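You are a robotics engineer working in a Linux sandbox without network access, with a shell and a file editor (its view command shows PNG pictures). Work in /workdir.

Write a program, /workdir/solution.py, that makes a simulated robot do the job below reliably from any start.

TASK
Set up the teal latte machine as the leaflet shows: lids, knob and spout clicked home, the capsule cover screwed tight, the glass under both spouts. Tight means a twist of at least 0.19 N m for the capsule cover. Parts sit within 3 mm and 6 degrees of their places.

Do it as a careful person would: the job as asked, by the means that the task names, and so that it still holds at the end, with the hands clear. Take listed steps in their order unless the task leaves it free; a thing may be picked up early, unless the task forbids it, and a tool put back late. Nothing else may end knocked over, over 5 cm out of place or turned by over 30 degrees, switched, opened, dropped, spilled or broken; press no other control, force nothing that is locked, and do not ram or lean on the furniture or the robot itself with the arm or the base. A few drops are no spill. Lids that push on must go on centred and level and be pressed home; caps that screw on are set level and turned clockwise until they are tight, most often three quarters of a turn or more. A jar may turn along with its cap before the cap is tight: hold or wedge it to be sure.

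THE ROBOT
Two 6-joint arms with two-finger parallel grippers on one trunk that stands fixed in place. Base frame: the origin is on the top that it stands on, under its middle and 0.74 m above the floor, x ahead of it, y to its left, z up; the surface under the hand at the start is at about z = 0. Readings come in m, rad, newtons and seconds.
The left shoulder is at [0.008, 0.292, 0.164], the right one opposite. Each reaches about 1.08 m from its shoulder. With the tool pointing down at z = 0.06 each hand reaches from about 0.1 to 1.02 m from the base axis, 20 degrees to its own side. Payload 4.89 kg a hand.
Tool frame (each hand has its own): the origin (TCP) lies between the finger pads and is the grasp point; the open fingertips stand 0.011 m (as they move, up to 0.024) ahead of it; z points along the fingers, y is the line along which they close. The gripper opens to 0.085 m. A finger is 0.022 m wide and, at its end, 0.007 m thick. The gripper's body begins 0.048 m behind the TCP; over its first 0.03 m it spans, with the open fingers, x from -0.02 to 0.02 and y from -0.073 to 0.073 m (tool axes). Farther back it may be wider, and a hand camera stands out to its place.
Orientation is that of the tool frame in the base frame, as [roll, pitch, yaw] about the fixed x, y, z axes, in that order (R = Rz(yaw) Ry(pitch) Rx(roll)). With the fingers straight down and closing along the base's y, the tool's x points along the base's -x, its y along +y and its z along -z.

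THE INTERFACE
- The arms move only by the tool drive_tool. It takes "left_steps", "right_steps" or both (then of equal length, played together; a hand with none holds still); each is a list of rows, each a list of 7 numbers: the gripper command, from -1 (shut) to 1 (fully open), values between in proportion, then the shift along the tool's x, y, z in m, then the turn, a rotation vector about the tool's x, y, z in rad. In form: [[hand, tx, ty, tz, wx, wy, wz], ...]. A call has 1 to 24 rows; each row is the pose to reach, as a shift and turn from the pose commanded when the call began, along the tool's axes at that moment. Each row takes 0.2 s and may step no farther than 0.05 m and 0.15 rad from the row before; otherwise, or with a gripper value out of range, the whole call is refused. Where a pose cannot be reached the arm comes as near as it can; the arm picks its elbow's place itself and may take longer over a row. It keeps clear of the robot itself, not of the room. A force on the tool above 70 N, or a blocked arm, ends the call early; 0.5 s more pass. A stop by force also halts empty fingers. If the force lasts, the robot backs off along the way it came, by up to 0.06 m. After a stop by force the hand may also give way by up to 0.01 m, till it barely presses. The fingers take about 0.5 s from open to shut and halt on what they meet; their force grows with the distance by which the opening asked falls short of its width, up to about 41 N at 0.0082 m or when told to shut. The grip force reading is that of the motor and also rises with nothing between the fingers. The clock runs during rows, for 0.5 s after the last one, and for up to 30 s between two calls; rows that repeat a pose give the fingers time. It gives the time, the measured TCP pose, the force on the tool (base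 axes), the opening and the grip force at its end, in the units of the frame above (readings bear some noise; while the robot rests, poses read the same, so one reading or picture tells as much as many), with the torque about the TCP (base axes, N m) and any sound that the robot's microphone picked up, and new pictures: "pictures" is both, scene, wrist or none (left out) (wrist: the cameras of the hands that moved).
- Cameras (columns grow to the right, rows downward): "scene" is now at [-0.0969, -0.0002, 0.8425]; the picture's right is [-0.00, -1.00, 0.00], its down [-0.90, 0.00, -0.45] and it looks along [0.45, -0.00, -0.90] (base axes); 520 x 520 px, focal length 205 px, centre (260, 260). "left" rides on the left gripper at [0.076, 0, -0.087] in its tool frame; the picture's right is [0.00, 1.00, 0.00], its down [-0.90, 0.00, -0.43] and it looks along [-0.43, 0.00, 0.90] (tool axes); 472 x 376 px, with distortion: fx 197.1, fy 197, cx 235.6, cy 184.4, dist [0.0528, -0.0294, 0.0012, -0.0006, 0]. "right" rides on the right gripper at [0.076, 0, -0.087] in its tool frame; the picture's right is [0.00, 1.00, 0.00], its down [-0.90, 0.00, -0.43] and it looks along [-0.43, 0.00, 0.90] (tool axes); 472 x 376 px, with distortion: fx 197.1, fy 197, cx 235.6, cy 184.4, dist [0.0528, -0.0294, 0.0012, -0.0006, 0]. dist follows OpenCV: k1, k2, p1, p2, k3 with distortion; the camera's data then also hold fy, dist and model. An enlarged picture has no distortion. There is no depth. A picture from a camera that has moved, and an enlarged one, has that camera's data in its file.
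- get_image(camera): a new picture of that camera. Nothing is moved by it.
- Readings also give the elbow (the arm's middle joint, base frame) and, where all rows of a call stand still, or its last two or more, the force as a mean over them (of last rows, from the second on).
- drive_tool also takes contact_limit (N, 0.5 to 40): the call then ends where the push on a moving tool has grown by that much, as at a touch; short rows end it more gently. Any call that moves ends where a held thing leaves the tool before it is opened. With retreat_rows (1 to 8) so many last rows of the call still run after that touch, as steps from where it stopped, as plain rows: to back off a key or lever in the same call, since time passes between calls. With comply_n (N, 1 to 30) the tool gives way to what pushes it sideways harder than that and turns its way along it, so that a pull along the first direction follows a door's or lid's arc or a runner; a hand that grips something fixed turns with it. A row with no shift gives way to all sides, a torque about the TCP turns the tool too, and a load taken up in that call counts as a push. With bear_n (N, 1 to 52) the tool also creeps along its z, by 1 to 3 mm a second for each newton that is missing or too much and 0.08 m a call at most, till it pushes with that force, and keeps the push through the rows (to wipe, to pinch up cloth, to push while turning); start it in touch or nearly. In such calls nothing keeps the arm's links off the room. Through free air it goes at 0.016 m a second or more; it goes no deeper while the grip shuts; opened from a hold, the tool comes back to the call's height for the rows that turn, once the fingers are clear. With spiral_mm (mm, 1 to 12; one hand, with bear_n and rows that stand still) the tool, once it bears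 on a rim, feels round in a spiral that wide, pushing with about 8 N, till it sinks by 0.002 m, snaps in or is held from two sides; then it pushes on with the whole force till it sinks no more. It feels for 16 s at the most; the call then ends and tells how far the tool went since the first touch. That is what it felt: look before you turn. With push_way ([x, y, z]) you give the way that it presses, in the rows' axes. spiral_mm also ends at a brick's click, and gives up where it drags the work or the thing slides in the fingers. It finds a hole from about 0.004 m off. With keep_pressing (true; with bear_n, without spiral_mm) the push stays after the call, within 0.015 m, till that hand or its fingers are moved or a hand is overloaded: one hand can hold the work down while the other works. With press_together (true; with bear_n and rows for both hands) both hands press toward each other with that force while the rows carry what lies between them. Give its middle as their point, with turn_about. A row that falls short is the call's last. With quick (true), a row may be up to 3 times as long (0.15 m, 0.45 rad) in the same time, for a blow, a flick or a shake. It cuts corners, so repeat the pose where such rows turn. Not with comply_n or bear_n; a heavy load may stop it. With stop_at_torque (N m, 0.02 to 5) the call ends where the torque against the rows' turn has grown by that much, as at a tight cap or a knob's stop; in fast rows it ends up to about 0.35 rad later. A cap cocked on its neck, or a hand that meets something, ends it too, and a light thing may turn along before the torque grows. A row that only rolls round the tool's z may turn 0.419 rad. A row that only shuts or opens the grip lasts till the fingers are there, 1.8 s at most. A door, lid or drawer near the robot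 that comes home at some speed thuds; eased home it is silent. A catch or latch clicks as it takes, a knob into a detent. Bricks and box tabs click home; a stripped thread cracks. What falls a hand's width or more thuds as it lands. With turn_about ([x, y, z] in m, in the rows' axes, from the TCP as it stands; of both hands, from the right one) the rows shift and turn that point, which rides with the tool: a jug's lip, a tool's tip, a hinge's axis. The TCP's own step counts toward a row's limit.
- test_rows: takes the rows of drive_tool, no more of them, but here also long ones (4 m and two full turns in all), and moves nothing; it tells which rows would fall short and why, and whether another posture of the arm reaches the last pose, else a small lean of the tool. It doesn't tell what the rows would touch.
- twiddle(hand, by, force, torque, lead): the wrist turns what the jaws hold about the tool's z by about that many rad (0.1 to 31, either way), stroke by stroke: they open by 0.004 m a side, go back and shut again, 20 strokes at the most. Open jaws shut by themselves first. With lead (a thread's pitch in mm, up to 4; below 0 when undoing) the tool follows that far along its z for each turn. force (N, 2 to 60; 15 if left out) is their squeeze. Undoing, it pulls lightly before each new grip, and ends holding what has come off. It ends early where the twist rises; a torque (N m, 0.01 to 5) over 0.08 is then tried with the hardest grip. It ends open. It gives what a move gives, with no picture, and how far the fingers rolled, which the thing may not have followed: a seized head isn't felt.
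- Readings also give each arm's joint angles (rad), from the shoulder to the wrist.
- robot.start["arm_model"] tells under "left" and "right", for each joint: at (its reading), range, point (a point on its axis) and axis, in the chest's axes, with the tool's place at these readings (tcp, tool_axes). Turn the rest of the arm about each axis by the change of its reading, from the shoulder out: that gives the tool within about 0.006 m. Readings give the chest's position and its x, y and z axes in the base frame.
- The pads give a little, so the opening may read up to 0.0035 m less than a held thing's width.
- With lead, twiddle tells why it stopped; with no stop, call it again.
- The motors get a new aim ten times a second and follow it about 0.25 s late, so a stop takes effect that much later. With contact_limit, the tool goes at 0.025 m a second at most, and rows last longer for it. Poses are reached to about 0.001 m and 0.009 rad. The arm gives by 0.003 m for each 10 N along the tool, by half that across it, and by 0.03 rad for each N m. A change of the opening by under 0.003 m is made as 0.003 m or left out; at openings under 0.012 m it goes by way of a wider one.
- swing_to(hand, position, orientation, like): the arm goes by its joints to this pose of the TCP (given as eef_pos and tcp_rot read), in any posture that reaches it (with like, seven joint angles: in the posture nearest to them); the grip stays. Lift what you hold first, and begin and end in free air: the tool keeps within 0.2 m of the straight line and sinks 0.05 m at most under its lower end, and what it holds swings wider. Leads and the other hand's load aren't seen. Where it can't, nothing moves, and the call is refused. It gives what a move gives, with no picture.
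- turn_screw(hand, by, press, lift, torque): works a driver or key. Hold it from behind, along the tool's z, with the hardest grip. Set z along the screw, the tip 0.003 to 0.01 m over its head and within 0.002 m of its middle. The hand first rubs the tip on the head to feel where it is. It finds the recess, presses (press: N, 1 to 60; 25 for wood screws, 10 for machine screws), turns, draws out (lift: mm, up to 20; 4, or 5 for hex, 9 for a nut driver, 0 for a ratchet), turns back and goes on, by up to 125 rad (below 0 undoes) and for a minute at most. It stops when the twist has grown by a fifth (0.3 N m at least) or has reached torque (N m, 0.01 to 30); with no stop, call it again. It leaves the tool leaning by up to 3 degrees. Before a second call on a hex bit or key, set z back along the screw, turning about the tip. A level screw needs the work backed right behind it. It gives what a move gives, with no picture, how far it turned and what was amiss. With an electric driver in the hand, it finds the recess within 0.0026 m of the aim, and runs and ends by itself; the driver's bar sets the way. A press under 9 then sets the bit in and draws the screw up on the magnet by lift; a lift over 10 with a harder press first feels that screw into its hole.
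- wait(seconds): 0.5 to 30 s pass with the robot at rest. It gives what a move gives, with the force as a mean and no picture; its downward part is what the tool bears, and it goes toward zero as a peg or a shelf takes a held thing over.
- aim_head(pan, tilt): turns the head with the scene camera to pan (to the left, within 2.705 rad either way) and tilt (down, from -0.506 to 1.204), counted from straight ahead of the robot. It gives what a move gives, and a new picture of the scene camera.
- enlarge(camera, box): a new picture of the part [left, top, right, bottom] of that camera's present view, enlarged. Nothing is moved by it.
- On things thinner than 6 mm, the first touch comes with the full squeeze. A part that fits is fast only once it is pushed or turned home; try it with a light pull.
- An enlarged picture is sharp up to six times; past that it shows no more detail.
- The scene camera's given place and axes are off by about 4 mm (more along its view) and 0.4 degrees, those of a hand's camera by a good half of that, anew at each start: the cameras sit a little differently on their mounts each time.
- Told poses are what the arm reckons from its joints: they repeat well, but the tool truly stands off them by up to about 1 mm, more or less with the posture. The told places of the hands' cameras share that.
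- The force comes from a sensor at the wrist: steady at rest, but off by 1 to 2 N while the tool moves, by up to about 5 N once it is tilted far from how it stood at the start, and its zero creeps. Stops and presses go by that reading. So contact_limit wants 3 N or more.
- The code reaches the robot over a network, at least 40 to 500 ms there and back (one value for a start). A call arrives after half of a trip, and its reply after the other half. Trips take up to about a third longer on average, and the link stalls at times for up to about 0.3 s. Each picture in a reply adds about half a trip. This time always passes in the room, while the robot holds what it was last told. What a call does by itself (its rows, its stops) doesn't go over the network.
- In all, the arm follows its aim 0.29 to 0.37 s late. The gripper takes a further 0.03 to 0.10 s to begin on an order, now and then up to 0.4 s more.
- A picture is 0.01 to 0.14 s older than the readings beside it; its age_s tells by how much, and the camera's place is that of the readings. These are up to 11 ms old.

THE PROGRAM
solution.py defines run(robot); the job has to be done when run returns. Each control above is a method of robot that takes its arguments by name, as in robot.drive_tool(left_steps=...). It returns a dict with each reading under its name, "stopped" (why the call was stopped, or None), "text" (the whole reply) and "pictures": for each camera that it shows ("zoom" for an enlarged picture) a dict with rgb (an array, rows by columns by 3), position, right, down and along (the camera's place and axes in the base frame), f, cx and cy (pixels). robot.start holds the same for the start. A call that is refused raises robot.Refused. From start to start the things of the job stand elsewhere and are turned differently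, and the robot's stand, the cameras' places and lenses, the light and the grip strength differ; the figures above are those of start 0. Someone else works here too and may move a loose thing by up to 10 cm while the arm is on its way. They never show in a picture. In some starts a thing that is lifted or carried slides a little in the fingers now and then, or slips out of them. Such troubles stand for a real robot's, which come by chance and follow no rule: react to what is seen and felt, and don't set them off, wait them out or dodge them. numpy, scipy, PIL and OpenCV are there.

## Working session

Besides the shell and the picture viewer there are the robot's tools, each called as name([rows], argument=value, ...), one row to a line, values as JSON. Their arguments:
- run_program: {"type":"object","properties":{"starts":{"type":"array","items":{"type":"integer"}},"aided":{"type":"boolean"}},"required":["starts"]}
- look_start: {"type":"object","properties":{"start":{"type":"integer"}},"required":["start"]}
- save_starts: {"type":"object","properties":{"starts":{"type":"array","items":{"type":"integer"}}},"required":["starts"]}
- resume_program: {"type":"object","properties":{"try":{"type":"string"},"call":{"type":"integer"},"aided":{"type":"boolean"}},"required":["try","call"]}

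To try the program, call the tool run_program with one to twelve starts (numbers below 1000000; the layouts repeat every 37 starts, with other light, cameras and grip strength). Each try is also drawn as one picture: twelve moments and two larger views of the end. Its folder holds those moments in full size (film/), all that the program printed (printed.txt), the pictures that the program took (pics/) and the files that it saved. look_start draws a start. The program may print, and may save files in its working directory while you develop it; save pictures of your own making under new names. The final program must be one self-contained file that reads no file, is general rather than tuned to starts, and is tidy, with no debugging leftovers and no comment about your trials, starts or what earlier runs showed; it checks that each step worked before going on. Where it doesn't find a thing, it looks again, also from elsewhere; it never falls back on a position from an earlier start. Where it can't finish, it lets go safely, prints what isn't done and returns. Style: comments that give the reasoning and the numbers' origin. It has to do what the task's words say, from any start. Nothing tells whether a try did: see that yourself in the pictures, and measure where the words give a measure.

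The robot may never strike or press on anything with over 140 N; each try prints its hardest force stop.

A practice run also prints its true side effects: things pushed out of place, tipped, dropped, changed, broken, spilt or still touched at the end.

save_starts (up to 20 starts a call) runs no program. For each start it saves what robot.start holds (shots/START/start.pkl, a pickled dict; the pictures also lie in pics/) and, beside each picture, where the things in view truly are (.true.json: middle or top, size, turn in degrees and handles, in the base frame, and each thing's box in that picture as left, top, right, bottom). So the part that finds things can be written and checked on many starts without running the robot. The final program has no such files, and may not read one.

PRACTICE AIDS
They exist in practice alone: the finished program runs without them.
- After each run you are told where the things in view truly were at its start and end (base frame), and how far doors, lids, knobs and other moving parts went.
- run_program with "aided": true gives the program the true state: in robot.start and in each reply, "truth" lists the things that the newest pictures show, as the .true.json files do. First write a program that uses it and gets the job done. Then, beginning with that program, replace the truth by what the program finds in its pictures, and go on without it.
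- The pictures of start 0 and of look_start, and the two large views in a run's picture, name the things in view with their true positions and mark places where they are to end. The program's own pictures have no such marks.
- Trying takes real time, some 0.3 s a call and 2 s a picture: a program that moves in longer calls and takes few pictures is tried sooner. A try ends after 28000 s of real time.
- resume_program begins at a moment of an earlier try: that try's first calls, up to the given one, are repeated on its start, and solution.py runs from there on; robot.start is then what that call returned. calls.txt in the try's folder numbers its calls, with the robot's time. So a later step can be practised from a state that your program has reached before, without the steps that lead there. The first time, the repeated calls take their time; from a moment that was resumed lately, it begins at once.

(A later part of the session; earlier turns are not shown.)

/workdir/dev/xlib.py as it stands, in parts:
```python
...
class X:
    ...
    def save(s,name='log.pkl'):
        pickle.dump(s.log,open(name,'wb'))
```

```bash
cd /workdir && cat dev/aided.py dev/log.py dev/names.py tools/build.py tools/dv.py dev/t2.py dev/t26.py dev/t11.py
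```

```text
def _tiles(self):
    for x,y in itertools.product((.15,.45),(-.34,.02,.38)): self.look(None,np.array([(x+a,y+b,0) for a in (-.17,.17) for b in (-.19,.19)]),0)
def _survey(self):
    DEV['stage']='survey'
    for t in self.robot.start['truth']: DEV['truth'][t['name']]=t
    self.overviews=[]
    self.places.update(true_places(DEV['truth'].values()))
    self.look(None); _tiles(self)
    self.look(None,np.array([(x,y,z) for x,z in ((.2,0),(.72,.38)) for y in (-.3,.32)]),0)
    for hand in self.hands:
        self.travel(self.other(hand),self.rests(self.other(hand))[0])
        self.calibrate(hand)
        print('mount',hand.camera.mount[:3]*1e3,hand.camera.mount[3:]/DEG,'machine',self.places[MACHINE][:3,3]*1e3,yaw_of(self.places[MACHINE])/DEG)
        s=-hand.mirror[1]
        for x,y in ((.16,.13),(.38,.35 if s>0 else .3)):
            c=np.array([x,s*y,0])
            if not self.go_and_see(hand,c): print('no vantage',c); continue
            self.look(hand)
            self.look(hand,c+[(a,b,0) for a in (-.17,.17) for b in (-.17,.17)],0)
            for u,v in itertools.product((-.1,.1),repeat=2): self.look(hand,c+[(u+a,v+b,0) for a in (-.11,.11) for b in (-.11,.11)],0)
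        self.places.update({k:v for k,v in true_places(DEV['truth'].values()).items() if k is not MACHINE})
    self.travel(hand,self.rests(hand)[0]); _tiles(self)
    self.places.update({k:v for k,v in true_places(DEV['truth'].values()).items() if k is not MACHINE})
    if DEV.get('panel',True):
        sheet=self.places[LEAFLET]@shift(0,-.0925,.1)@turn(x=-28.3*DEG); c=apply(sheet,(.165,0,.048))
        try:
            if self.go_and_see(hand,c,.25,(0,20,-20),(45,35)):
                DEV['stage']='panel'; self.look(hand,apply(sheet,[(.13,0,.03),(.2,0,.07)]),.003); DEV['stage']='survey'
        except Trouble as e: print(e)
    print('missing',[p.name for p in PARTS if p not in self.places])
Job.survey=_survey
def _find_missing(self):
    for p in PARTS:
        if p not in self.places:
            for h in self.hands: self.look(h)
            self.look(None); DEV['stage']='lost'; _tiles(self)
            t=[t for n,t in DEV['truth'].items() if TRUE_NAMES.get(n) is p][0]; print('   find',{k:v for k,v in t.items() if k!='box'})
            self.places[p]=true_places(DEV['truth'].values())[p]
            if t.get('tilt',0)>10:
                for h in self.hands:
                    if self.go_and_see(h,np.array(t['centre']),.25): self.look(h); self.look(h,np.array([t['centre']]),.08); break
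                raise SystemError('tipped')
Job.find_missing=_find_missing
def run(robot):
    try: Job(robot).work()
    except Exception: print(traceback.format_exc())
    dev_save()

import pickle, traceback, os
from PIL import Image as _Image
np.set_printoptions(precision=2,suppress=True,linewidth=200)
DEV={'truth':{},'n':0,'log':[],'job':None,'fits':[]}
os.makedirs('fits',exist_ok=True)
SHAPES={id(t.shape):t for t in TRUE_NAMES.values()}
SOCKETS={id(p.socket):p for p in PARTS}
_call=Cell.call
def _logged(self,control,**a):
    DEV['job']=self; DEV['n']+=1
    r=_call(self,control,**a)
    for t in r.get('truth') or []:
        o=DEV['truth'].get(t['name']); DEV['truth'][t['name']]=t
        th=TRUE_NAMES.get(t['name'])
        if o and th in self.places and norm(np.subtract(o['centre'],t['centre']))>.004 and norm(np.subtract(t['centre'][:2],self.places[th][:2,3]))>.03 and th is not SPOUT: print(f"    #{DEV['n']} TRUTH MOVED {t['name']} {o['centre']} -> {t['centre']} tilt {t.get('tilt')}")
    extra=[l for l in r['text'].split('\n') if l and not l.startswith(('left_','right_','time','chest','head pan','left:','right:','zoom','scene','left joints allow','right joints allow'))]
    h=[x for x in self.hands if x.side+'_steps' in a or a.get('hand')==x.side]
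    if h and (r['stopped'] or extra or control!='drive_tool' or DEV.get('all')):
        h=h[0]; txt=' | '.join(extra).replace('the force on the tool changed by as much as was asked; the commanded pose now lies on the row\'s line, as far along as the tool got','TOUCH')
        print(f"    #{DEV['n']} t={r['time']:.0f} {control} {h.side} p={h.pose[:3,3]*1e3} F={h.force} M={np.array(r[h.side+'_moment'])} w={h.width*1e3:.1f} ff={r[h.side+'_finger_force']}", txt[:330])
    for k,p in r['pictures'].items():
        DEV['log'].append(dict(p,n=DEV['n'],kind=k,cam=a.get('camera'),truth=dict(DEV['truth']),seen=[t['name'] for t in r.get('truth') or []],stage=DEV.get('stage'),
            places={t.name:P.copy() for t,P in self.places.items()},seated=[t.name for t in self.seated],
            hands={x.side:dict(pose=x.pose.copy(),joints=x.joints.copy(),width=x.width,mount=x.camera.mount.copy(),on_carrier=x.camera.on_carrier,load=x.load and (x.load[0].name,x.load[1].copy())) for x in self.hands}))
        DEV['log'][-1]['rgb']=cv2.imencode('.png',p['rgb'])[1]
    return r
Cell.call=_logged
_refit=refit
def refit(views,shape,pose,spread,*a,**k):
    new,met=_refit(views,shape,pose,spread,*a,**k)
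    DEV['fits'].append((views[-1],shape,pose,new,met))
    return new,met
def _flush():
    F=DEV['fits']; DEV['fits']=[]
    for key in dict.fromkeys(id(f[1]) for f in F):
        G=[f for f in F if id(f[1])==key]; v,shape,_,new,met=max(G,key=lambda f:f[4]); pose=G[0][2]
        if DEV.get('was')=='measure_load' and met<G[0][4]+.05: v,shape,_,new,met=G[0]
        thing=SHAPES.get(key) or SOCKETS[key].host; name=thing.name+('' if key in SHAPES else ' socket')
        d=inv(pose)@new; tr=true_places(DEV['truth'].values()).get(thing)
        print(f"    #{DEV['n']} fit {name} met {met:.2f} moved {(new[:3,3]-pose[:3,3])*1e3} {rotvec(d)/DEG}", '' if tr is None else f"vs truth {(new[:3,3]-tr[:3,3])*1e3} {wrap(yaw_of(new)-yaw_of(tr),thing.period or 1e-9)/DEG:.1f}")
        im=v.rgb.copy()
        for p in v.edges(shape,inv(v.pose)@new)[1]: cv2.circle(im,tuple(np.round(p*8).astype(int)),6,(255,0,0),-1,cv2.LINE_AA,3)
        cv2.putText(im,f"{DEV['n']} {name} {met:.2f}",(3,14),0,.5,(255,255,0),1,cv2.LINE_AA)
        _Image.fromarray(im).save(f"fits/{DEV['n']:04d}_{name.replace(' ','_')}.jpg",quality=88)
def _wrap(name,announce,flush=False,after=None):
    f=getattr(Job,name,None)
    if f is None: return
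    def g(self,*a,**k):
        d=[x.name if isinstance(x,Thing) else x.side if isinstance(x,Hand) else f"[{x.hand.side} cost {x.cost:.1f} tilt {math.asin(np.clip(x.tool[2,0],-1,1))/-DEG:.0f} w {x.width*1e3:.0f}{' BENCH' if on_bench(x.goal) else ''}]" if isinstance(x,Plan) else '' for x in a]
        if announce: print(f"#{DEV['n']} == {name}",*d)
        old=DEV.get('stage'); DEV['stage']=name; was=DEV.get('all')
        if name in ('press',): DEV['all']=True
        if flush: DEV['fits']=[]
        try: return f(self,*a,**k)
        finally:
            DEV['stage']=old; DEV['all']=was; DEV['was']=name
            if flush: _flush()
            if after: after(self,*a)
    setattr(Job,name,g)
def _short(self,hand,part,goal=None):
    if hand.load and goal is not None: print(f"    {part.name}: load - goal {(hand.load_pose[:3,3]-goal[:3,3])*1e3} F={hand.force}")
for _n in ('take','put','calibrate','slide_tray','press_with_fingertips','screw','back_off','detour'): _wrap(_n,True)
for _n in ('measure','measure_load','measure_seat','check'): _wrap(_n,False,True)
for _n in ('insert','press'): _wrap(_n,False,after=_short)
def dev_save():
    pickle.dump(DEV['log'],open('log.pkl','wb'))
TRUE_NAMES={'teal latte machine':MACHINE,'small drip tray':TRAY,'drip grid':GRID,'tall water tank':TANK,'water tank lid':TANK_LID,'purple coffee capsule':CAPSULE,'capsule cover':COVER,'short milk container':CONTAINER,'frothing lid':FROTHING_LID,'suction tube':TUBE,'froth knob':KNOB,'milk spout':SPOUT,'latte glass':GLASS,'drying block':BLOCK,'leaflet':LEAFLET}
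def true_places(truth):
    out={}
    for t in truth:
        th=TRUE_NAMES.get(t['name'])
        if th is None: continue
        z=0 if th in (LEAFLET,MACHINE,BLOCK) else t['foot_top_z'][0]
        P=standing(*t['centre'][:2],t['yaw']*DEG,z)
        if th is SPOUT: P=standing(*t['centre'][:2],t['yaw']*DEG,t['centre'][2])@turn(y=-t['tilt']*DEG)@shift(.024,0,-.015)
        out[th]=P
    if BLOCK not in out and TUBE in out:
        out[BLOCK]=out[TUBE]@inv(IN_BLOCK[TUBE]); out[BLOCK][2,3]=0
    if LEAFLET in out: out[ROOM]=out[LEAFLET]
    return out
import sys,glob
parts=sorted(glob.glob('/workdir/src/*.py'))+['/workdir/dev/%s.py'%n for n in sys.argv[1:]]
open('/workdir/solution.py','w').write(''.join(open(p).read() for p in parts))
compile(open('/workdir/solution.py').read(),'solution.py','exec')
print('built',sum(1 for _ in open('/workdir/solution.py')),'lines')
import sys,pickle,glob,os
sys.path.insert(0,'/workdir/tools')
for _f in sorted(glob.glob('/workdir/src/*.py')):
    exec(compile(open(_f).read(),_f,'exec'))
from mont import mont
from PIL import Image
np.set_printoptions(precision=2,suppress=True,linewidth=170)
def draw(view,items,scale=1,label='',reach=None):
    im=cv2.resize(view.rgb,None,fx=scale,fy=scale,interpolation=cv2.INTER_CUBIC).copy()
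    for shape,seen in items:
        s,px,n,d,w=view.edges(shape,seen)
        for p in px:
            cv2.circle(im,tuple(np.round(((p+.5)*scale-.5)*8).astype(int)),6,(255,0,0),-1,cv2.LINE_AA,3)
    cv2.putText(im,label,(3,12),0,.42,(255,255,0),1,cv2.LINE_AA)
    return Image.fromarray(im)
exec(open('/workdir/dev/names.py').read())
BY_NAME={t.name:t for t in PARTS+[MACHINE,BLOCK,LEAFLET,ROOM,BENCH,MAST]}
def load_log(run):
    L=pickle.load(open(glob.glob(f'/workdir/runs/{run}*/log.pkl')[0],'rb'))
    for p in L: p['rgb']=cv2.imdecode(p['rgb'],cv2.IMREAD_UNCHANGED)
    return L
class Fake:
    def __init__(s,i=0): s.start=pickle.load(open(f'/workdir/shots/{i}/start.pkl','rb'))
def job_at(p,start=0):
    j=Job(Fake(start)); j.places={BY_NAME[k]:v for k,v in p['places'].items()}
    for h in j.hands:
        d=p['hands'][h.side]; h.pose=d['pose']; h.joints=d['joints']; h.width=d['width']; h.camera.mount[:]=d['mount']; h.camera.on_carrier=d.get('on_carrier',h.camera.on_carrier); h.load=d['load'] and (BY_NAME[d['load'][0]],d['load'][1])
    j.seated=[BY_NAME[n] for n in p.get('seated',[])]
    return j
def view_of(p,j=None):
    j=j or job_at(p); h=[h for h in j.hands if h.side==p['cam']]; h=h[0] if h else None
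    if h: told=h.pose@h.camera.on_carrier
    else: told=Camera('scene',p,np.eye(4)).whole.told
    return j,h,View(p,told,h.camera.mount if h else j.scene.mount,j.places,*j.screens())
exec(open('/workdir/tools/dv.py').read())
from layouts import layout
import time
def show(j,part,p,t,tag=''):
    T=p.goal@p.tool; m=inv(j.places[MACHINE])@T
    print(f'  {tag}{part.name:15s} cost {p.cost:5.1f} {p.hand.side:5s} rest {p.rest[0]/DEG:4.0f},{p.rest[1]:.1f} tilt {math.asin(T[2,0])/-DEG:4.0f} w {p.width*1e3:.0f} cam dir {yaw_of(m)/DEG:5.0f} goal {p.goal[:2,3]*1e3} t {time.time()-t:.1f}')
def play(j,quiet=False):
    notes=[]
    for h in j.hands: h.joints=j.rests(h)[0]
    for part in PARTS:
        for _ in range(6):
            if part not in j.places: break
            t=time.time(); moved,p=part,j.plan(part,j.seat_of(part))
            if not p: moved,p=j.detour(part,j.seat_of(part))
            if not p: notes.append('NONE '+part.name); break
            if not quiet or p.cost>9: show(j,moved,p,t,'* ' if on_bench(p.goal) else '')
            j.other(p.hand).joints=p.rest; p.hand.joints=p.hand.solve(raised(backed(p.goal@p.tool),0))[0]
            j.places[moved]=p.goal
            if not on_bench(p.goal): break
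            notes.append(f'{moved.name} for {part.name}')
        else: notes.append('LOOP '+part.name)
        j.places[part]=j.places[part.host]@part.seat; j.seated.append(part)
    return notes
if __name__=='__main__':
  for i in map(int,sys.argv[2:]):
    j=Job(Fake(i)); j.places.update(true_places(layout(i).values()))
    print('layout',i,[len(j.rests(h)) for h in j.hands], 'start gaps',[j.space(h).gaps(h.joints,.085)*1e3 for h in j.hands])
    t0=time.time(); print(play(j,sys.argv[1]=='q'),f'{time.time()-t0:.0f} s',flush=True)
# offline survey
exec(open('tools/dv.py').read())
import time
things=[q for q in PARTS if q not in IN_BLOCK]+[BLOCK]
_c=candidates; LAST=[]
def candidates(t,v):
    LAST[:]=_c(t,v); return LAST
for r in map(int,sys.argv[1:]):
    L=load_log(f'009_start{r}'); allp=[p for p in L if p['stage']=='survey' and p['n']<80][-1]; TP=true_places(allp['truth'].values())
    places={k:v for k,v in job_at(allp).places.items() if k in (BENCH,MAST,MACHINE,LEAFLET,ROOM)}; tiles=[]; over=[]; sm=np.zeros(6)
    for p in L:
        if p['n']>60 or p['stage'] not in('survey','calibrate') or (p['cam']!='scene' and p['kind']=='zoom') or p['kind']=='scene' or (p['cam']=='scene' and p['n']>7): continue
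        if p['cam']!='scene' and p['stage']!='calibrate': continue
        j=job_at(p); j.places=places; j.scene.mount=sm
        for h in j.hands: h.camera.mount[:]=allp['hands'][h.side]['mount']
        (tiles if p['cam']=='scene' else over).append(view_of(p,j)[2])
    def report(tag,t0,tol):
        def off(th,T): return max(norm((T-TP[th])[:2,3])*1e3, 0 if th is COVER else 100*abs(wrap(yaw_of(T)-yaw_of(TP[th]),th.period or 1e-9)))
        e={th:off(th,places[th]) for th in things if th in places}
        mer={t:m for m,t,T in LAST if places.get(t) is T}
        free=max([(round(float(m),2),t.name) for m,t,T in LAST if off(t,T)>tol and clearance(apply(T,t.shape.hull),without(TP,ROOM,*IN_BLOCK)).min()>-.003],default='')
        print(r,tag,'%.0fs'%(time.time()-t0),'err %.1f'%max(e.values()),'least %.2f'%min(mer.values(),default=0),'free false',free,'WRONG' if max(e.values())>tol else '',[(t.name,round(x)) for t,x in e.items() if x>tol],'missing',[(t.name,round(max(visible(v,t.shape,TP[t]) for v in V),2),round(float(max([m for m,o,T in LAST if o is t and off(t,T)<tol],default=0)),2)) for t in things if t not in places])
    t0=time.time(); V=tiles; find(things,V,places); report('scene',t0,22)
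    for t in things: places.pop(t,None)
    t0=time.time(); V=over; find(things,V,places); report('wrist',t0,6)
    t0=time.time()
    terms=[(v,t.shape,lambda x,v=v,T=T:inv(v.told@nudge(x))@T) for v in tiles for t,T in places.items() if t not in (BENCH,MAST,ROOM,LEAFLET) and visible(v,t.shape,T)>.5]
    x,met,_=fit(terms,np.zeros(6),[4e-3,4e-3,6e-3,.4*DEG,.4*DEG,.4*DEG],(20,14,8,5,3,2,1.2,1)); sm[:]=x
    miss=[t for t in things if t not in places]; V=tiles+over; find(miss,V,places); report('both %.2f'%met,t0,6)
__name__='x'
exec(open('/workdir/dev/t2.py').read())
H=Job(Fake(0)).hands
def rand_layout(seed):
    r=np.random.default_rng(seed)
    M=standing(r.uniform(.295,.43),r.uniform(-.08,.11),(-90+r.uniform(-5,5))*DEG)
    L=standing(min(.624,M[0,3]+r.uniform(.21,.25)),np.clip(M[1,3]-r.uniform(0,.04),-.07,.08),-90*DEG)
    P={BENCH:np.eye(4),MAST:np.eye(4),MACHINE:M,LEAFLET:L,ROOM:L}
    for th in [BLOCK,TANK,CONTAINER,TANK_LID,FROTHING_LID,TRAY,GRID,GLASS,COVER,CAPSULE,KNOB]:
        while True:
            T=standing(r.uniform(.05,.55),r.uniform(-.43,.52),r.uniform(0,6.28))
            if norm(T[:2,3]-M[:2,3])>.43: continue
            pts=apply(T,th.shape.hull)
            if clearance(pts,without(P,BENCH)).min()<.024: continue
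            lim=.2 if th in (BLOCK,TANK,CONTAINER) else .125
            if min(norm(T[:2,3]-(.06,s*.42)) for s in (1,-1))<lim: continue
            if min(np.linalg.norm(pts[:,None]-h.links(h.joints)[1][0,3:6],axis=2).min() for h in H)<.085: continue
            if th is BLOCK and T[1,3]>-.1: continue
            P[th]=T; break
    for p,o in IN_BLOCK.items(): P[p]=P[BLOCK]@o
    return P
for seed in range(int(sys.argv[1]),int(sys.argv[2])):
    j=Job(Fake(0)); j.places=rand_layout(seed); t0=time.time()
    print('seed',seed,(j.places[MACHINE][:2,3]*1e3).round(),play(j,True),f'{time.time()-t0:.0f} s',flush=True)
```

View /workdir/start0/pics/000_scene.png

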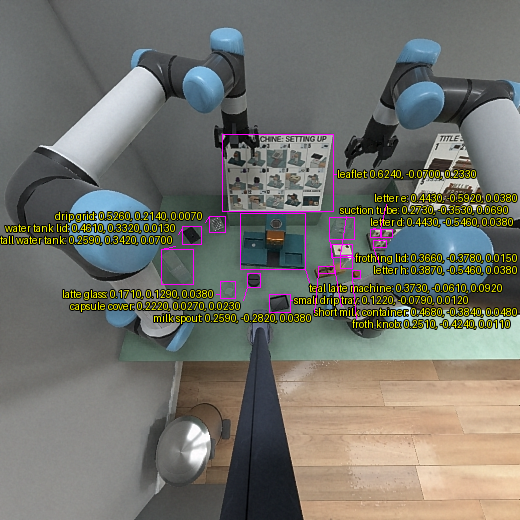

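```bash
cd /workdir && ls runs | tr '\n' ' ' && ls runs/009_start39 && head -60 runs/009_start39/printed.txt | cut -c1-260 && tail -25 runs/009_start39/printed.txt | cut -c1-260
```

```text
002_start5 003_start5 004_start5 005_start6 006_start9 007_start9 008_start2 008_start6 008_start9 009_start37 009_start38 009_start39 009_start40 009_start41 009_start42 009_start43 009_start44 009_start45 009_start46 009_start47 009_start48 010_start42 010_start45 011_start42 calls.txt
film
film.png
fits
log.pkl
pics
printed.txt
solution.py
#9 == calibrate left
mount [1.66 1.26 3.51] [ 0.11  0.03 -0.25] machine [357.25  34.65   0.3 ] -90.8321732807233
#34 == calibrate right
mount [-2.16 -1.88 -2.82] [ 0.07 -0.07 -0.11] machine [356.95  34.49   0.24] -90.98446673180398
missing []
#67 == detour drip tray 
#67 == take drip tray [left cost 8.0 tilt 30 w 74 BENCH]
    #72 fit drip tray met 0.85 moved [0.8  0.09 0.11] [0.01 0.05 0.22] vs truth [0.8  0.09 0.11] 0.2
    #75 fit drip tray met 0.78 moved [-0.34 -0.05 -0.13] [ 0.04 -0.05  0.15] vs truth [ 0.46  0.04 -0.02] 0.4
    #78 fit drip tray met 0.80 moved [ 0.03  0.14 -0.  ] [ 0.25 -0.11  0.01] vs truth [ 0.44 -0.14  0.98] -0.3
#78 == put drip tray [left cost 8.0 tilt 30 w 74 BENCH]
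    #81 fit drip tray met 0.83 moved [ 0.6  -0.01 -9.15] [ 0.17 -2.46 -0.01] vs truth [-0.17 -0.07  2.33] -0.0
    #83 t=105 drive_tool left p=[510.4 400.3  34.6] F=[-1.  -2.2  1.2] M=[ 0.24 -0.11  0.18] w=73.9 ff=34.8 stopped in row 6 (left hand): TOUCH
    drip tray: load - goal [0.1  0.15 0.74] F=[-1.  -2.2  1.2]
#85 == take drip tray [left cost 5.2 tilt 12 w 56]
    #88 fit drip tray met 0.86 moved [0.16 1.15 0.74] [ 0.09 -0.01 -0.15] vs truth [0.26 1.31 1.48] -0.1
    #91 fit drip tray met 0.82 moved [-0.   -0.31 -0.43] [ 0.    0.01 -0.03] vs truth [0.25 1.   1.04] -0.2
    #98 fit drip tray met 0.81 moved [ 0.32 -0.17  0.22] [ 0.   -0.02  0.01] vs truth [0.03 1.31 1.76] -0.1
#98 == put drip tray [left cost 5.2 tilt 12 w 56]
    #101 fit drip tray met 0.72 moved [-0.27 -0.29  0.05] [ 0.16 -0.02 -0.05] vs truth [-1.5  -0.53  1.68] 0.4
    #102 fit machine met 0.50 moved [-0.18  0.46  0.06] [-0.01 -0.03  0.77] vs truth [-0.24 -0.05  0.29] 0.8
    #102 fit machine socket met 0.63 moved [0.14 0.07 0.  ] [-0. -0. -0.] vs truth [-0.1   0.02  0.29] 0.8
    #108 t=154 drive_tool left p=[252.9  32.6  37.2] F=[-0.2 -0.9  0.9] M=[0.12 0.   0.04] w=56.1 ff=34.7 stopped in row 19 (left hand): TOUCH
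    drip tray: load - goal [ 0.37 -0.33  1.03] F=[-0.2 -0.9  0.9]
#110 == slide_tray left
    #114 t=171 drive_tool left p=[258.8  33.   40.3] F=[-0.9 -2.1  0.7] M=[ 0.26 -0.01  0.11] w=0.0 ff=33.0 stopped in row 19 (left hand): TOUCH
    #118 fit drip tray met 0.71 moved [-0.76 -0.5   1.47] [ 0.95  1.25 -0.69] vs truth [-0.87 -0.66  1.81] 0.1
#118 == take drip grid [right cost 3.3 tilt 26 w 56]
    #122 fit drip grid met 0.85 moved [-0.12 -0.03  0.21] [-0.05 -0.   -0.16] vs truth [-0.12 -0.03  0.21] -0.2
    #125 fit drip grid met 0.85 moved [0.2  0.32 0.03] [ 0.01 -0.01 -0.29] vs truth [0.09 0.29 0.24] -0.4
    #128 fit drip grid met 0.80 moved [-0.38 -0.16  0.02] [ 0.01 -0.08  0.14] vs truth [ 0.2  -0.1   0.53] 0.6
#128 == put drip grid [right cost 3.3 tilt 26 w 56]
    #131 fit drip grid met 0.86 moved [-0.   -0.18  0.04] [ 0.17  0.03 -0.08] vs truth [-0.72 -0.49  0.2 ] 0.1
    #132 fit drip tray met 0.48 moved [-0.41  0.78 -0.2 ] [ 0.01 -0.   -0.04] vs truth [-0.5   1.05  0.06] -0.0
    #132 fit drip tray socket met 0.74 moved [-1.11  0.03 -0.  ] [0. 0. 0.] vs truth [-1.61  1.08  0.05] -0.0
    #138 t=216 drive_tool right p=[277.2  33.5  61.5] F=[0.1 1.1 1.3] M=[-0.08  0.05 -0.04] w=56.1 ff=36.9 stopped in row 6 (right hand): TOUCH
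    #139 fit drip grid met 0.85 moved [ 0.02 -0.02  0.01] [ 0.13  0.   -0.09] vs truth [-0.23  0.6   0.58] -0.4
    #146 t=228 drive_tool right p=[277.3  34.2  55.7] F=[0.6 0.9 1.3] M=[-0.11 -0.01 -0.07] w=56.1 ff=37.4 stopped in row 11 (right hand): TOUCH
    drip grid: load - goal [-0.49  0.4   0.76] F=[0.6 0.9 1.3]
    #149 fit drip grid met 0.93 moved [0.02 0.31 0.43] [ 0.07 -0.03 -0.06] vs truth [ 0.42 -0.61  0.48] -0.1
#149 == take water tank [left cost 1.2 tilt 0 w 54]
    #153 fit water tank met 0.80 moved [ 0.57  0.01 -0.57] [ 0.    0.1  -0.12] vs truth [ 0.57  0.01 -0.57] -0.1
    #156 fit water tank met 0.64 moved [-0.16  0.01  0.72] [-0.01 -0.01  0.02] vs truth [0.42 0.02 0.15] -0.1
    #163 fit water tank met 0.59 moved [0.21 0.25 0.12] [0.03 0.11 0.01] vs truth [-0.73  0.58  0.86] 0.4
#163 == put water tank [left cost 1.2 tilt 0 w 54]
    #165 fit water tank met 0.68 moved [0.33 0.23 0.26] [-0.09 -0.1  -0.09] vs truth [ 1.08 -0.41  0.43] 0.0
    #166 fit machine met 0.62 moved [ 0.23 -0.01 -0.15] [0.   0.05 0.13] vs truth [ 0.18 -0.51  0.08] 0.1
    #166 fit machine socket met 0.55 moved [-0.47 -0.06 -0.  ] [ 0.   -0.    0.02] vs truth [-0.29 -0.57  0.08] 0.2
    #172 t=276 drive_tool left p=[378.1 125.5 140.5] F=[0.5 0.3 0.2] M=[0.02 0.09 0.01] w=53.9 ff=35.8 stopped in row 17 (left hand): TOUCH
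    water tank: load - goal [ 0.3  -0.48 -0.68] F=[0.5 0.3 0.2]
    #175 fit water tank met 0.79 moved [ 0.34 -0.76 -0.88] [-0.08  0.14  0.08] vs truth [ 0.37 -0.64  0.23] 0.2
#175 == take tank lid [left cost 1.9 tilt 0 w 12]
    #179 fit tank lid met 0.90 moved [0.49 1.44 0.62] [ 0.02 -0.01  0.47] vs truth [0.49 1.44 0.62] 0.5
    #182 fit tank lid met 0.87 moved [ 0.21 -0.26  0.03] [ 0.01 -0.01  0.01] vs truth [0.71 1.18 0.65] 0.5
    #185 fit tank lid met 0.90 moved [-0.13 -0.02 -0.  ] [ 0.03 -0.01  0.04] vs truth [0.29 1.25 0.94] 0.5
#185 == put tank lid [left cost 1.9 tilt 0 w 12]
    #188 fit tank lid met 0.84 moved [-0.18  0.39 -0.64] [-0.04 -0.03  0.02] vs truth [-0.28 -0.37  0.71] 0.1
    #189 fit water tank met 0.87 moved [-0.43 -0.81 -0.16] [-0.   -0.11  0.09] vs truth [ 0.09 -0.67  1.02] 0.1
    #189 fit water tank socket met 0.83 moved [ 0.01  0.03 -0.  ] [-0. -0.  0.] vs truth [ 0.09 -0.64  1.02] 0.1
    #193 t=315 drive_tool left p=[378.2 123.5 187.3] F=[0.6 0.1 0.7] M=[-0.04  0.08  0.01] w=12.1 ff=32.2 stopped in row 9 (left hand): TOUCH
    #549 fit milk spout met 0.86 moved [ 0.01 -0.01 -0.01] [-0.    0.02 -0.02] vs truth [ 0.32 -3.24 -3.36] 0.1
    #556 t=988 drive_tool left p=[298.  -27.4 169.4] F=[ 0.  -0.7  1.2] M=[0.08 0.03 0.  ] w=16.1 ff=34.9 stopped in row 9 (left hand): TOUCH
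    #557 fit milk spout met 0.86 moved [-0.02  0.   -0.03] [-0.    0.02 -0.02] vs truth [ 0.34 -3.27 -2.99] -0.0
    #564 t=1000 drive_tool left p=[296.9 -28.5 169.2] F=[ 0.1 -0.9  0.7] M=[0.13 0.04 0.02] w=16.1 ff=35.3 stopped in row 8 (left hand): TOUCH
    #565 fit milk spout met 0.87 moved [-0.01 -0.01 -0.01] [ 0.    0.02 -0.04] vs truth [ 0.37 -3.58 -3.19] -0.0
    #572 t=1012 drive_tool left p=[296.5 -29.7 169.2] F=[ 0.4 -0.4  0.7] M=[0.06 0.08 0.01] w=16.1 ff=35.3 stopped in row 10 (left hand): TOUCH
    #573 fit milk spout met 0.87 moved [-0.   -0.   -0.01] [-0.    0.02 -0.02] vs truth [-0.03 -2.78 -3.21] -0.0
    #580 t=1025 drive_tool left p=[297.3 -30.3 169.4] F=[ 0.2 -0.9  0.8] M=[0.11 0.04 0.01] w=16.1 ff=34.9 stopped in row 10 (left hand): TOUCH
    #581 fit milk spout met 0.86 moved [ 0.02 -0.01 -0.01] [-0.    0.02 -0.01] vs truth [-0.21 -3.48 -3.01] -0.0
    milk spout: load - goal [-0.78 -2.47 -2.51] F=[ 0.4 -1.4  1.7]
    #589 t=1040 drive_tool left p=[297.9 -31.5 158.4] F=[-0.3 -1.5  7.6] M=[0.04 0.01 0.01] w=16.1 ff=35.0 
    #590 t=1042 drive_tool left p=[297.8 -32.2 157.1] F=[-1.1 -2.7 11.9] M=[0.1  0.05 0.01] w=16.1 ff=35.4 heard: snap
    #591 t=1044 drive_tool left p=[297.8 -31.8 157.3] F=[ 0.5 -2.3  2.8] M=[-0.08  0.04  0.01] w=16.1 ff=35.0 
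    #594 fit milk spout met 0.81 moved [-0.09 -0.55 -0.08] [-0.01  0.2   0.71] vs truth [ 0.47 -0.76  0.72] 0.8
#594 == take glass [left cost 3.6 tilt -60 w 52]
    #597 fit glass met 0.87 moved [ 0.36 -0.13  1.11] [ 0.02 -0.03 -0.38] vs truth [ 0.36 -0.13  1.11] 0.0
    #600 fit glass met 0.85 moved [ 0.07 -0.09  0.06] [-0.01  0.01  0.08] vs truth [ 0.43 -0.22  1.17] 0.0
    #603 fit glass met 0.77 moved [ 0.83  0.01 -5.45] [-0.49  0.45 -0.06] vs truth [1.24 0.04 1.64] -0.0
#603 == put glass [left cost 3.6 tilt -60 w 52]
    #606 fit glass met 0.65 moved [-0.25 -0.12  0.1 ] [-0.18 -0.02 -0.02] vs truth [-0.44 -0.17  2.12] 0.0
    #607 fit drip grid met 0.94 moved [-1.16  1.43 -0.47] [0.02 0.   0.04] vs truth [ 0.75 -0.29 -0.22] 0.1
    #607 fit drip grid socket met 0.94 moved [-0.01  0.01 -0.  ] [0. 0. 0.] vs truth [ 0.75 -0.28 -0.22] 0.1
    #613 t=1086 drive_tool left p=[292.4  38.9 108. ] F=[-1.8 -5.7  2.3] M=[0.49 0.03 0.76] w=53.2 ff=39.8 stopped in row 5 (left hand): TOUCH
    glass: load - goal [-0.    0.02  1.72] F=[-1.8 -5.7  2.3]
    #616 fit glass met 0.82 moved [ 0.23 -0.18  1.45] [ 0.26 -0.39 -0.11] vs truth [-0.02 -0.44  1.23] -0.0
```

```bash
cd /workdir && for s in 37 38 41 45 46 47 48; do echo "=== $s"; grep -v "^    #[0-9]* fit\|load - goal\|TOUCH\|== " runs/009_start$s/printed.txt | grep -v "^  File\|^    [a-z]\|^mount" | cut -c1-230 | tail -14; done
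```

```text
=== 37
    #27 TRUTH MOVED teal latte machine [0.373, -0.061, 0.092] -> [0.421, -0.109, 0.092] tilt 0
Traceback (most recent call last):
<run_path>.Trouble: the right camera does not show the machine where it was found

=== 38
    #280 t=520 drive_tool left p=[ 351.  -108.8  155.6] F=[-0.8  0.3  7.4] M=[ 0.12 -0.01  0.04] w=0.0 ff=38.3 
    #281 t=522 drive_tool left p=[ 351.2 -109.   155.6] F=[-1.4  1.5 14.1] M=[0.17 0.03 0.04] w=0.0 ff=39.2 
    #282 t=524 drive_tool left p=[ 351.4 -109.3  155.5] F=[-2.4  2.9 20.7] M=[0.23 0.04 0.03] w=0.0 ff=38.8 
    #283 t=526 drive_tool left p=[ 351.4 -109.4  154.7] F=[-1.5  2.1 22.8] M=[ 0.11 -0.07  0.02] w=0.0 ff=39.1 heard: snap
    #284 t=528 drive_tool left p=[ 351.4 -109.4  155. ] F=[-0.1 -0.1  1. ] M=[ 0.02 -0.06  0.03] w=0.0 ff=35.4 
    #321 t=602 drive_tool right p=[ 343.  -416.1   67.5] F=[ 0.4 -0.5 -0.1] M=[0.06 0.04 0.  ] w=18.5 ff=0.0 stopped in row 7 (right hand): the held thing left the tool; the commanded pose is now the measured one
the froth knob has slipped out of the fingers.
   find {'name': 'froth knob', 'centre': [0.334, -0.392, 0.014], 'size': [0.028, 0.028, 0.022], 'yaw': 22.0, 'tilt': 90, 'foot_top_z': [-0.006, 0.034]}
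Traceback (most recent call last):
SystemError: tipped

=== 41
   find {'name': 'drip grid', 'centre': [0.053, 0.105, 0.007], 'size': [0.056, 0.074, 0.014], 'yaw': -126.0, 'tilt': 0, 'foot_top_z': [0.0, 0.014]}
    #249 t=251 drive_tool left p=[ 26.2 124.5  47. ] F=[-0.3  0.8  0.7] M=[-0.06  0.01  0.02] w=68.0 ff=0.1 left hand out of reach, approached as far as the arm can: row 3 (row 3: the arm would meet the robot's body; short by 0.01
the fingers did not meet the drip grid.
   find {'name': 'drip grid', 'centre': [0.053, 0.105, 0.007], 'size': [0.056, 0.074, 0.014], 'yaw': -126.0, 'tilt': 0, 'foot_top_z': [0.0, 0.014]}
    #267 t=265 drive_tool left p=[ 26.3 124.8  44.6] F=[-0.6  0.3  0.9] M=[0.03 0.   0.06] w=68.0 ff=0.1 left hand out of reach, approached as far as the arm can: row 3 (row 3: the arm would meet the robot's body; short by 0.011 m
the fingers did not meet the drip grid.
   find {'name': 'drip grid', 'centre': [0.053, 0.105, 0.007], 'size': [0.056, 0.074, 0.014], 'yaw': -126.0, 'tilt': 0, 'foot_top_z': [0.0, 0.014]}
    #285 t=279 drive_tool left p=[ 26.3 124.1  45.3] F=[-0.7  0.1  1. ] M=[ 0.05 -0.01  0.08] w=68.0 ff=0.0 left hand out of reach, approached as far as the arm can: row 3 (row 3: the arm would meet the robot's body; short by 0.01
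the fingers did not meet the drip grid.
Traceback (most recent call last):
<run_path>.Trouble: the drip grid could not be fitted

=== 45
the milk container is not where it was.
   find {'name': 'short milk container', 'centre': [0.064, -0.163, 0.048], 'size': [0.075, 0.054, 0.095], 'yaw': -138.0, 'tilt': 0, 'foot_top_z': [0.0, 0.095]}
the milk container is not where it was.
   find {'name': 'short milk container', 'centre': [0.064, -0.163, 0.048], 'size': [0.075, 0.054, 0.095], 'yaw': -138.0, 'tilt': 0, 'foot_top_z': [0.0, 0.095]}
the milk container is not where it was.
   find {'name': 'short milk container', 'centre': [0.064, -0.163, 0.048], 'size': [0.075, 0.054, 0.095], 'yaw': -138.0, 'tilt': 0, 'foot_top_z': [0.0, 0.095]}
the milk container is not where it was.
   find {'name': 'short milk container', 'centre': [0.064, -0.163, 0.048], 'size': [0.075, 0.054, 0.095], 'yaw': -138.0, 'tilt': 0, 'foot_top_z': [0.0, 0.095]}
the milk container is not where it was.
Traceback (most recent call last):
<run_path>.Trouble: the milk container could not be fitted

=== 46
the glass is not where it was.
   find {'name': 'latte glass', 'centre': [0.309, 0.164, 0.038], 'size': [0.055, 0.055, 0.076], 'yaw': -48.0, 'tilt': 0, 'foot_top_z': [0.0, 0.076]}
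the glass is not where it was.
   find {'name': 'latte glass', 'centre': [0.309, 0.164, 0.038], 'size': [0.055, 0.055, 0.076], 'yaw': -48.0, 'tilt': 0, 'foot_top_z': [0.0, 0.076]}
the glass is not where it was.
   find {'name': 'latte glass', 'centre': [0.309, 0.164, 0.038], 'size': [0.055, 0.055, 0.076], 'yaw': -48.0, 'tilt': 0, 'foot_top_z': [0.0, 0.076]}
the glass is not where it was.
   find {'name': 'latte glass', 'centre': [0.309, 0.164, 0.038], 'size': [0.055, 0.055, 0.076], 'yaw': -48.0, 'tilt': 0, 'foot_top_z': [0.0, 0.076]}
the glass is not where it was.
Traceback (most recent call last):
<run_path>.Trouble: the glass could not be fitted

=== 47
the milk container does not sit in the fingers as it was taken.
the milk container does not sit in the fingers as it was taken.
the milk container does not sit in the fingers as it was taken.
the milk container does not sit in the fingers as it was taken.
the milk container does not sit in the fingers as it was taken.
the milk container does not sit in the fingers as it was taken.
the milk container does not sit in the fingers as it was taken.
the milk container does not sit in the fingers as it was taken.
the milk container does not sit in the fingers as it was taken.
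Traceback (most recent call last):
<run_path>.Trouble: the milk container could not be fitted

=== 48
    #321 t=439 drive_tool left p=[267.3 473.1  56.9] F=[-0.4  1.6  0.7] M=[-0.22 -0.06  0.01] w=23.8 ff=0.1 left hand out of reach, approached as far as the arm can: row 3 (row 3: the arm would meet the robot's body; short by 0.01
    #323 t=440 drive_tool left p=[267.3 473.2  55.8] F=[-0.2  2.1  0.3] M=[-0.29 -0.02  0.04] w=23.8 ff=0.1 left hand out of reach, approached as far as the arm can: row 2 (row 2: the arm would meet the robot's body; short by 0.00
    #324 t=442 drive_tool left p=[267.3 473.2  55.9] F=[-0.1  2.1  0.2] M=[-0.28 -0.01  0.05] w=23.8 ff=0.0 left hand out of reach, approached as far as the arm can: row 2 (row 2: the arm would meet the robot's body; short by 0.00
    #325 t=443 drive_tool left p=[267.3 473.2  55.9] F=[-0.2  2.1  0.6] M=[-0.28 -0.03  0.04] w=23.8 ff=0.0 left hand out of reach, approached as far as the arm can: row 2 (row 2: the arm would meet the robot's body; short by 0.00
    #326 t=444 drive_tool left p=[267.3 473.2  55.9] F=[0.3 2.3 0.7] M=[-0.32  0.04  0.07] w=23.8 ff=0.0 left hand out of reach, approached as far as the arm can: row 2 (row 2: the arm would meet the robot's body; short by 0.008 m
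the fingers did not meet the tank lid.
   find {'name': 'water tank lid', 'centre': [0.265, 0.479, 0.013], 'size': [0.086, 0.055, 0.026], 'yaw': 116.0, 'tilt': 0, 'foot_top_z': [0.0, 0.026]}
    #343 t=461 drive_tool left p=[267.  473.5  56.9] F=[-0.2  0.6  0.4] M=[-0.1  -0.01  0.02] w=24.4 ff=0.1 left hand out of reach, approached as far as the arm can: row 3 (row 3: the arm would meet the robot's body; short by 0.01
the fingers did not meet the tank lid.
Traceback (most recent call last):
<run_path>.Trouble: the tank lid could not be fitted
```

```bash
cd /workdir && grep -h "TRUTH MOVED" runs/00*/printed.txt | cut -c1-200; ls runs/010_start42/pics runs/011_start42/pics | head -50; cat dev/e4.py; cat runs/011_start42/printed.txt | head -20
```

```text
    #27 TRUTH MOVED teal latte machine [0.373, -0.061, 0.092] -> [0.421, -0.109, 0.092] tilt 0
    #152 TRUTH MOVED water tank lid [0.177, 0.109, 0.013] -> [0.188, 0.168, 0.013] tilt 0
runs/010_start42/pics:
000_left.json
000_left.png
000_right.json
000_right.png
000_scene.json
000_scene.png
004_scene.json
004_scene.png
005_scene.json
005_scene.png
006_scene.json
006_scene.png
007_scene.json
007_scene.png
008_scene.json
008_scene.png

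runs/011_start42/pics:
000_left.json
000_left.png
000_right.json
000_right.png
000_scene.json
000_scene.png
007_left.json
007_left.png
010_left.json
010_left.png
011_scene.json
011_scene.png
012_scene.json
012_scene.png
013_scene.json
013_scene.png

import pickle
from PIL import Image as _I
def run(robot):
    job=Job(robot); job.places.update(true_places(robot.start['truth'])); out=[]
    for hand in job.hands: job.travel(hand,RESTS[0])
    hand=job.hands[0]; target=np.array([-.15,-.35,.95])
    for eye in ((.45,.1,.5),(.2,.15,.55),(.45,-.15,.45)):
        best=None
        for roll in range(0,360,20):
          for off in (0,.25,-.25):
            z=unit(target-eye); x=unit(np.cross(UP,z)); C=shift(*eye); C[:3,:3]=np.c_[x,np.cross(z,x),z]
            T=C@turn(z=roll*DEG)@turn(x=off)@inv(hand.camera.on_carrier); q=hand.solve(T)[0]
            if np.isfinite(q).all() and job.space(hand).gaps(q,.085)[0]>.03 and hand.links(q)[1][0][:,2].max()<.72:
                c=np.abs(q-hand.joints).sum()+3*abs(off)
                if best is None or c<best[0]: best=c,q
        if best:
            try: job.travel(hand,best[1])
            except Trouble as e: print(e); continue
            out.append(robot.get_image(camera='left')['pictures']['left'])
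        else: print('none',eye)
    for pan,tilt in ((-1.75,.9),(-1.75,.3),(-1.1,.3)):
        out.append(robot.aim_head(pan=pan,tilt=tilt)['pictures']['scene'])
    pickle.dump((out,robot.start['truth']),open('look.pkl','wb'))
    for k,p in enumerate(out): _I.fromarray(p['rgb']).save(f'look{k}.png')
none (0.45, -0.15, 0.45)
```

```bash
cd /workdir && python3 -c "
from PIL import Image
ims=[Image.open(f'runs/011_start42/look{k}.png').convert('RGB') for k in range(4)]
W=Image.new('RGB',(1040,900))
for k,im in enumerate(ims): W.paste(im,((k%2)*520,(k//2)*380))
W.save('/tmp/m.png')"
```

```text
(no output)
```

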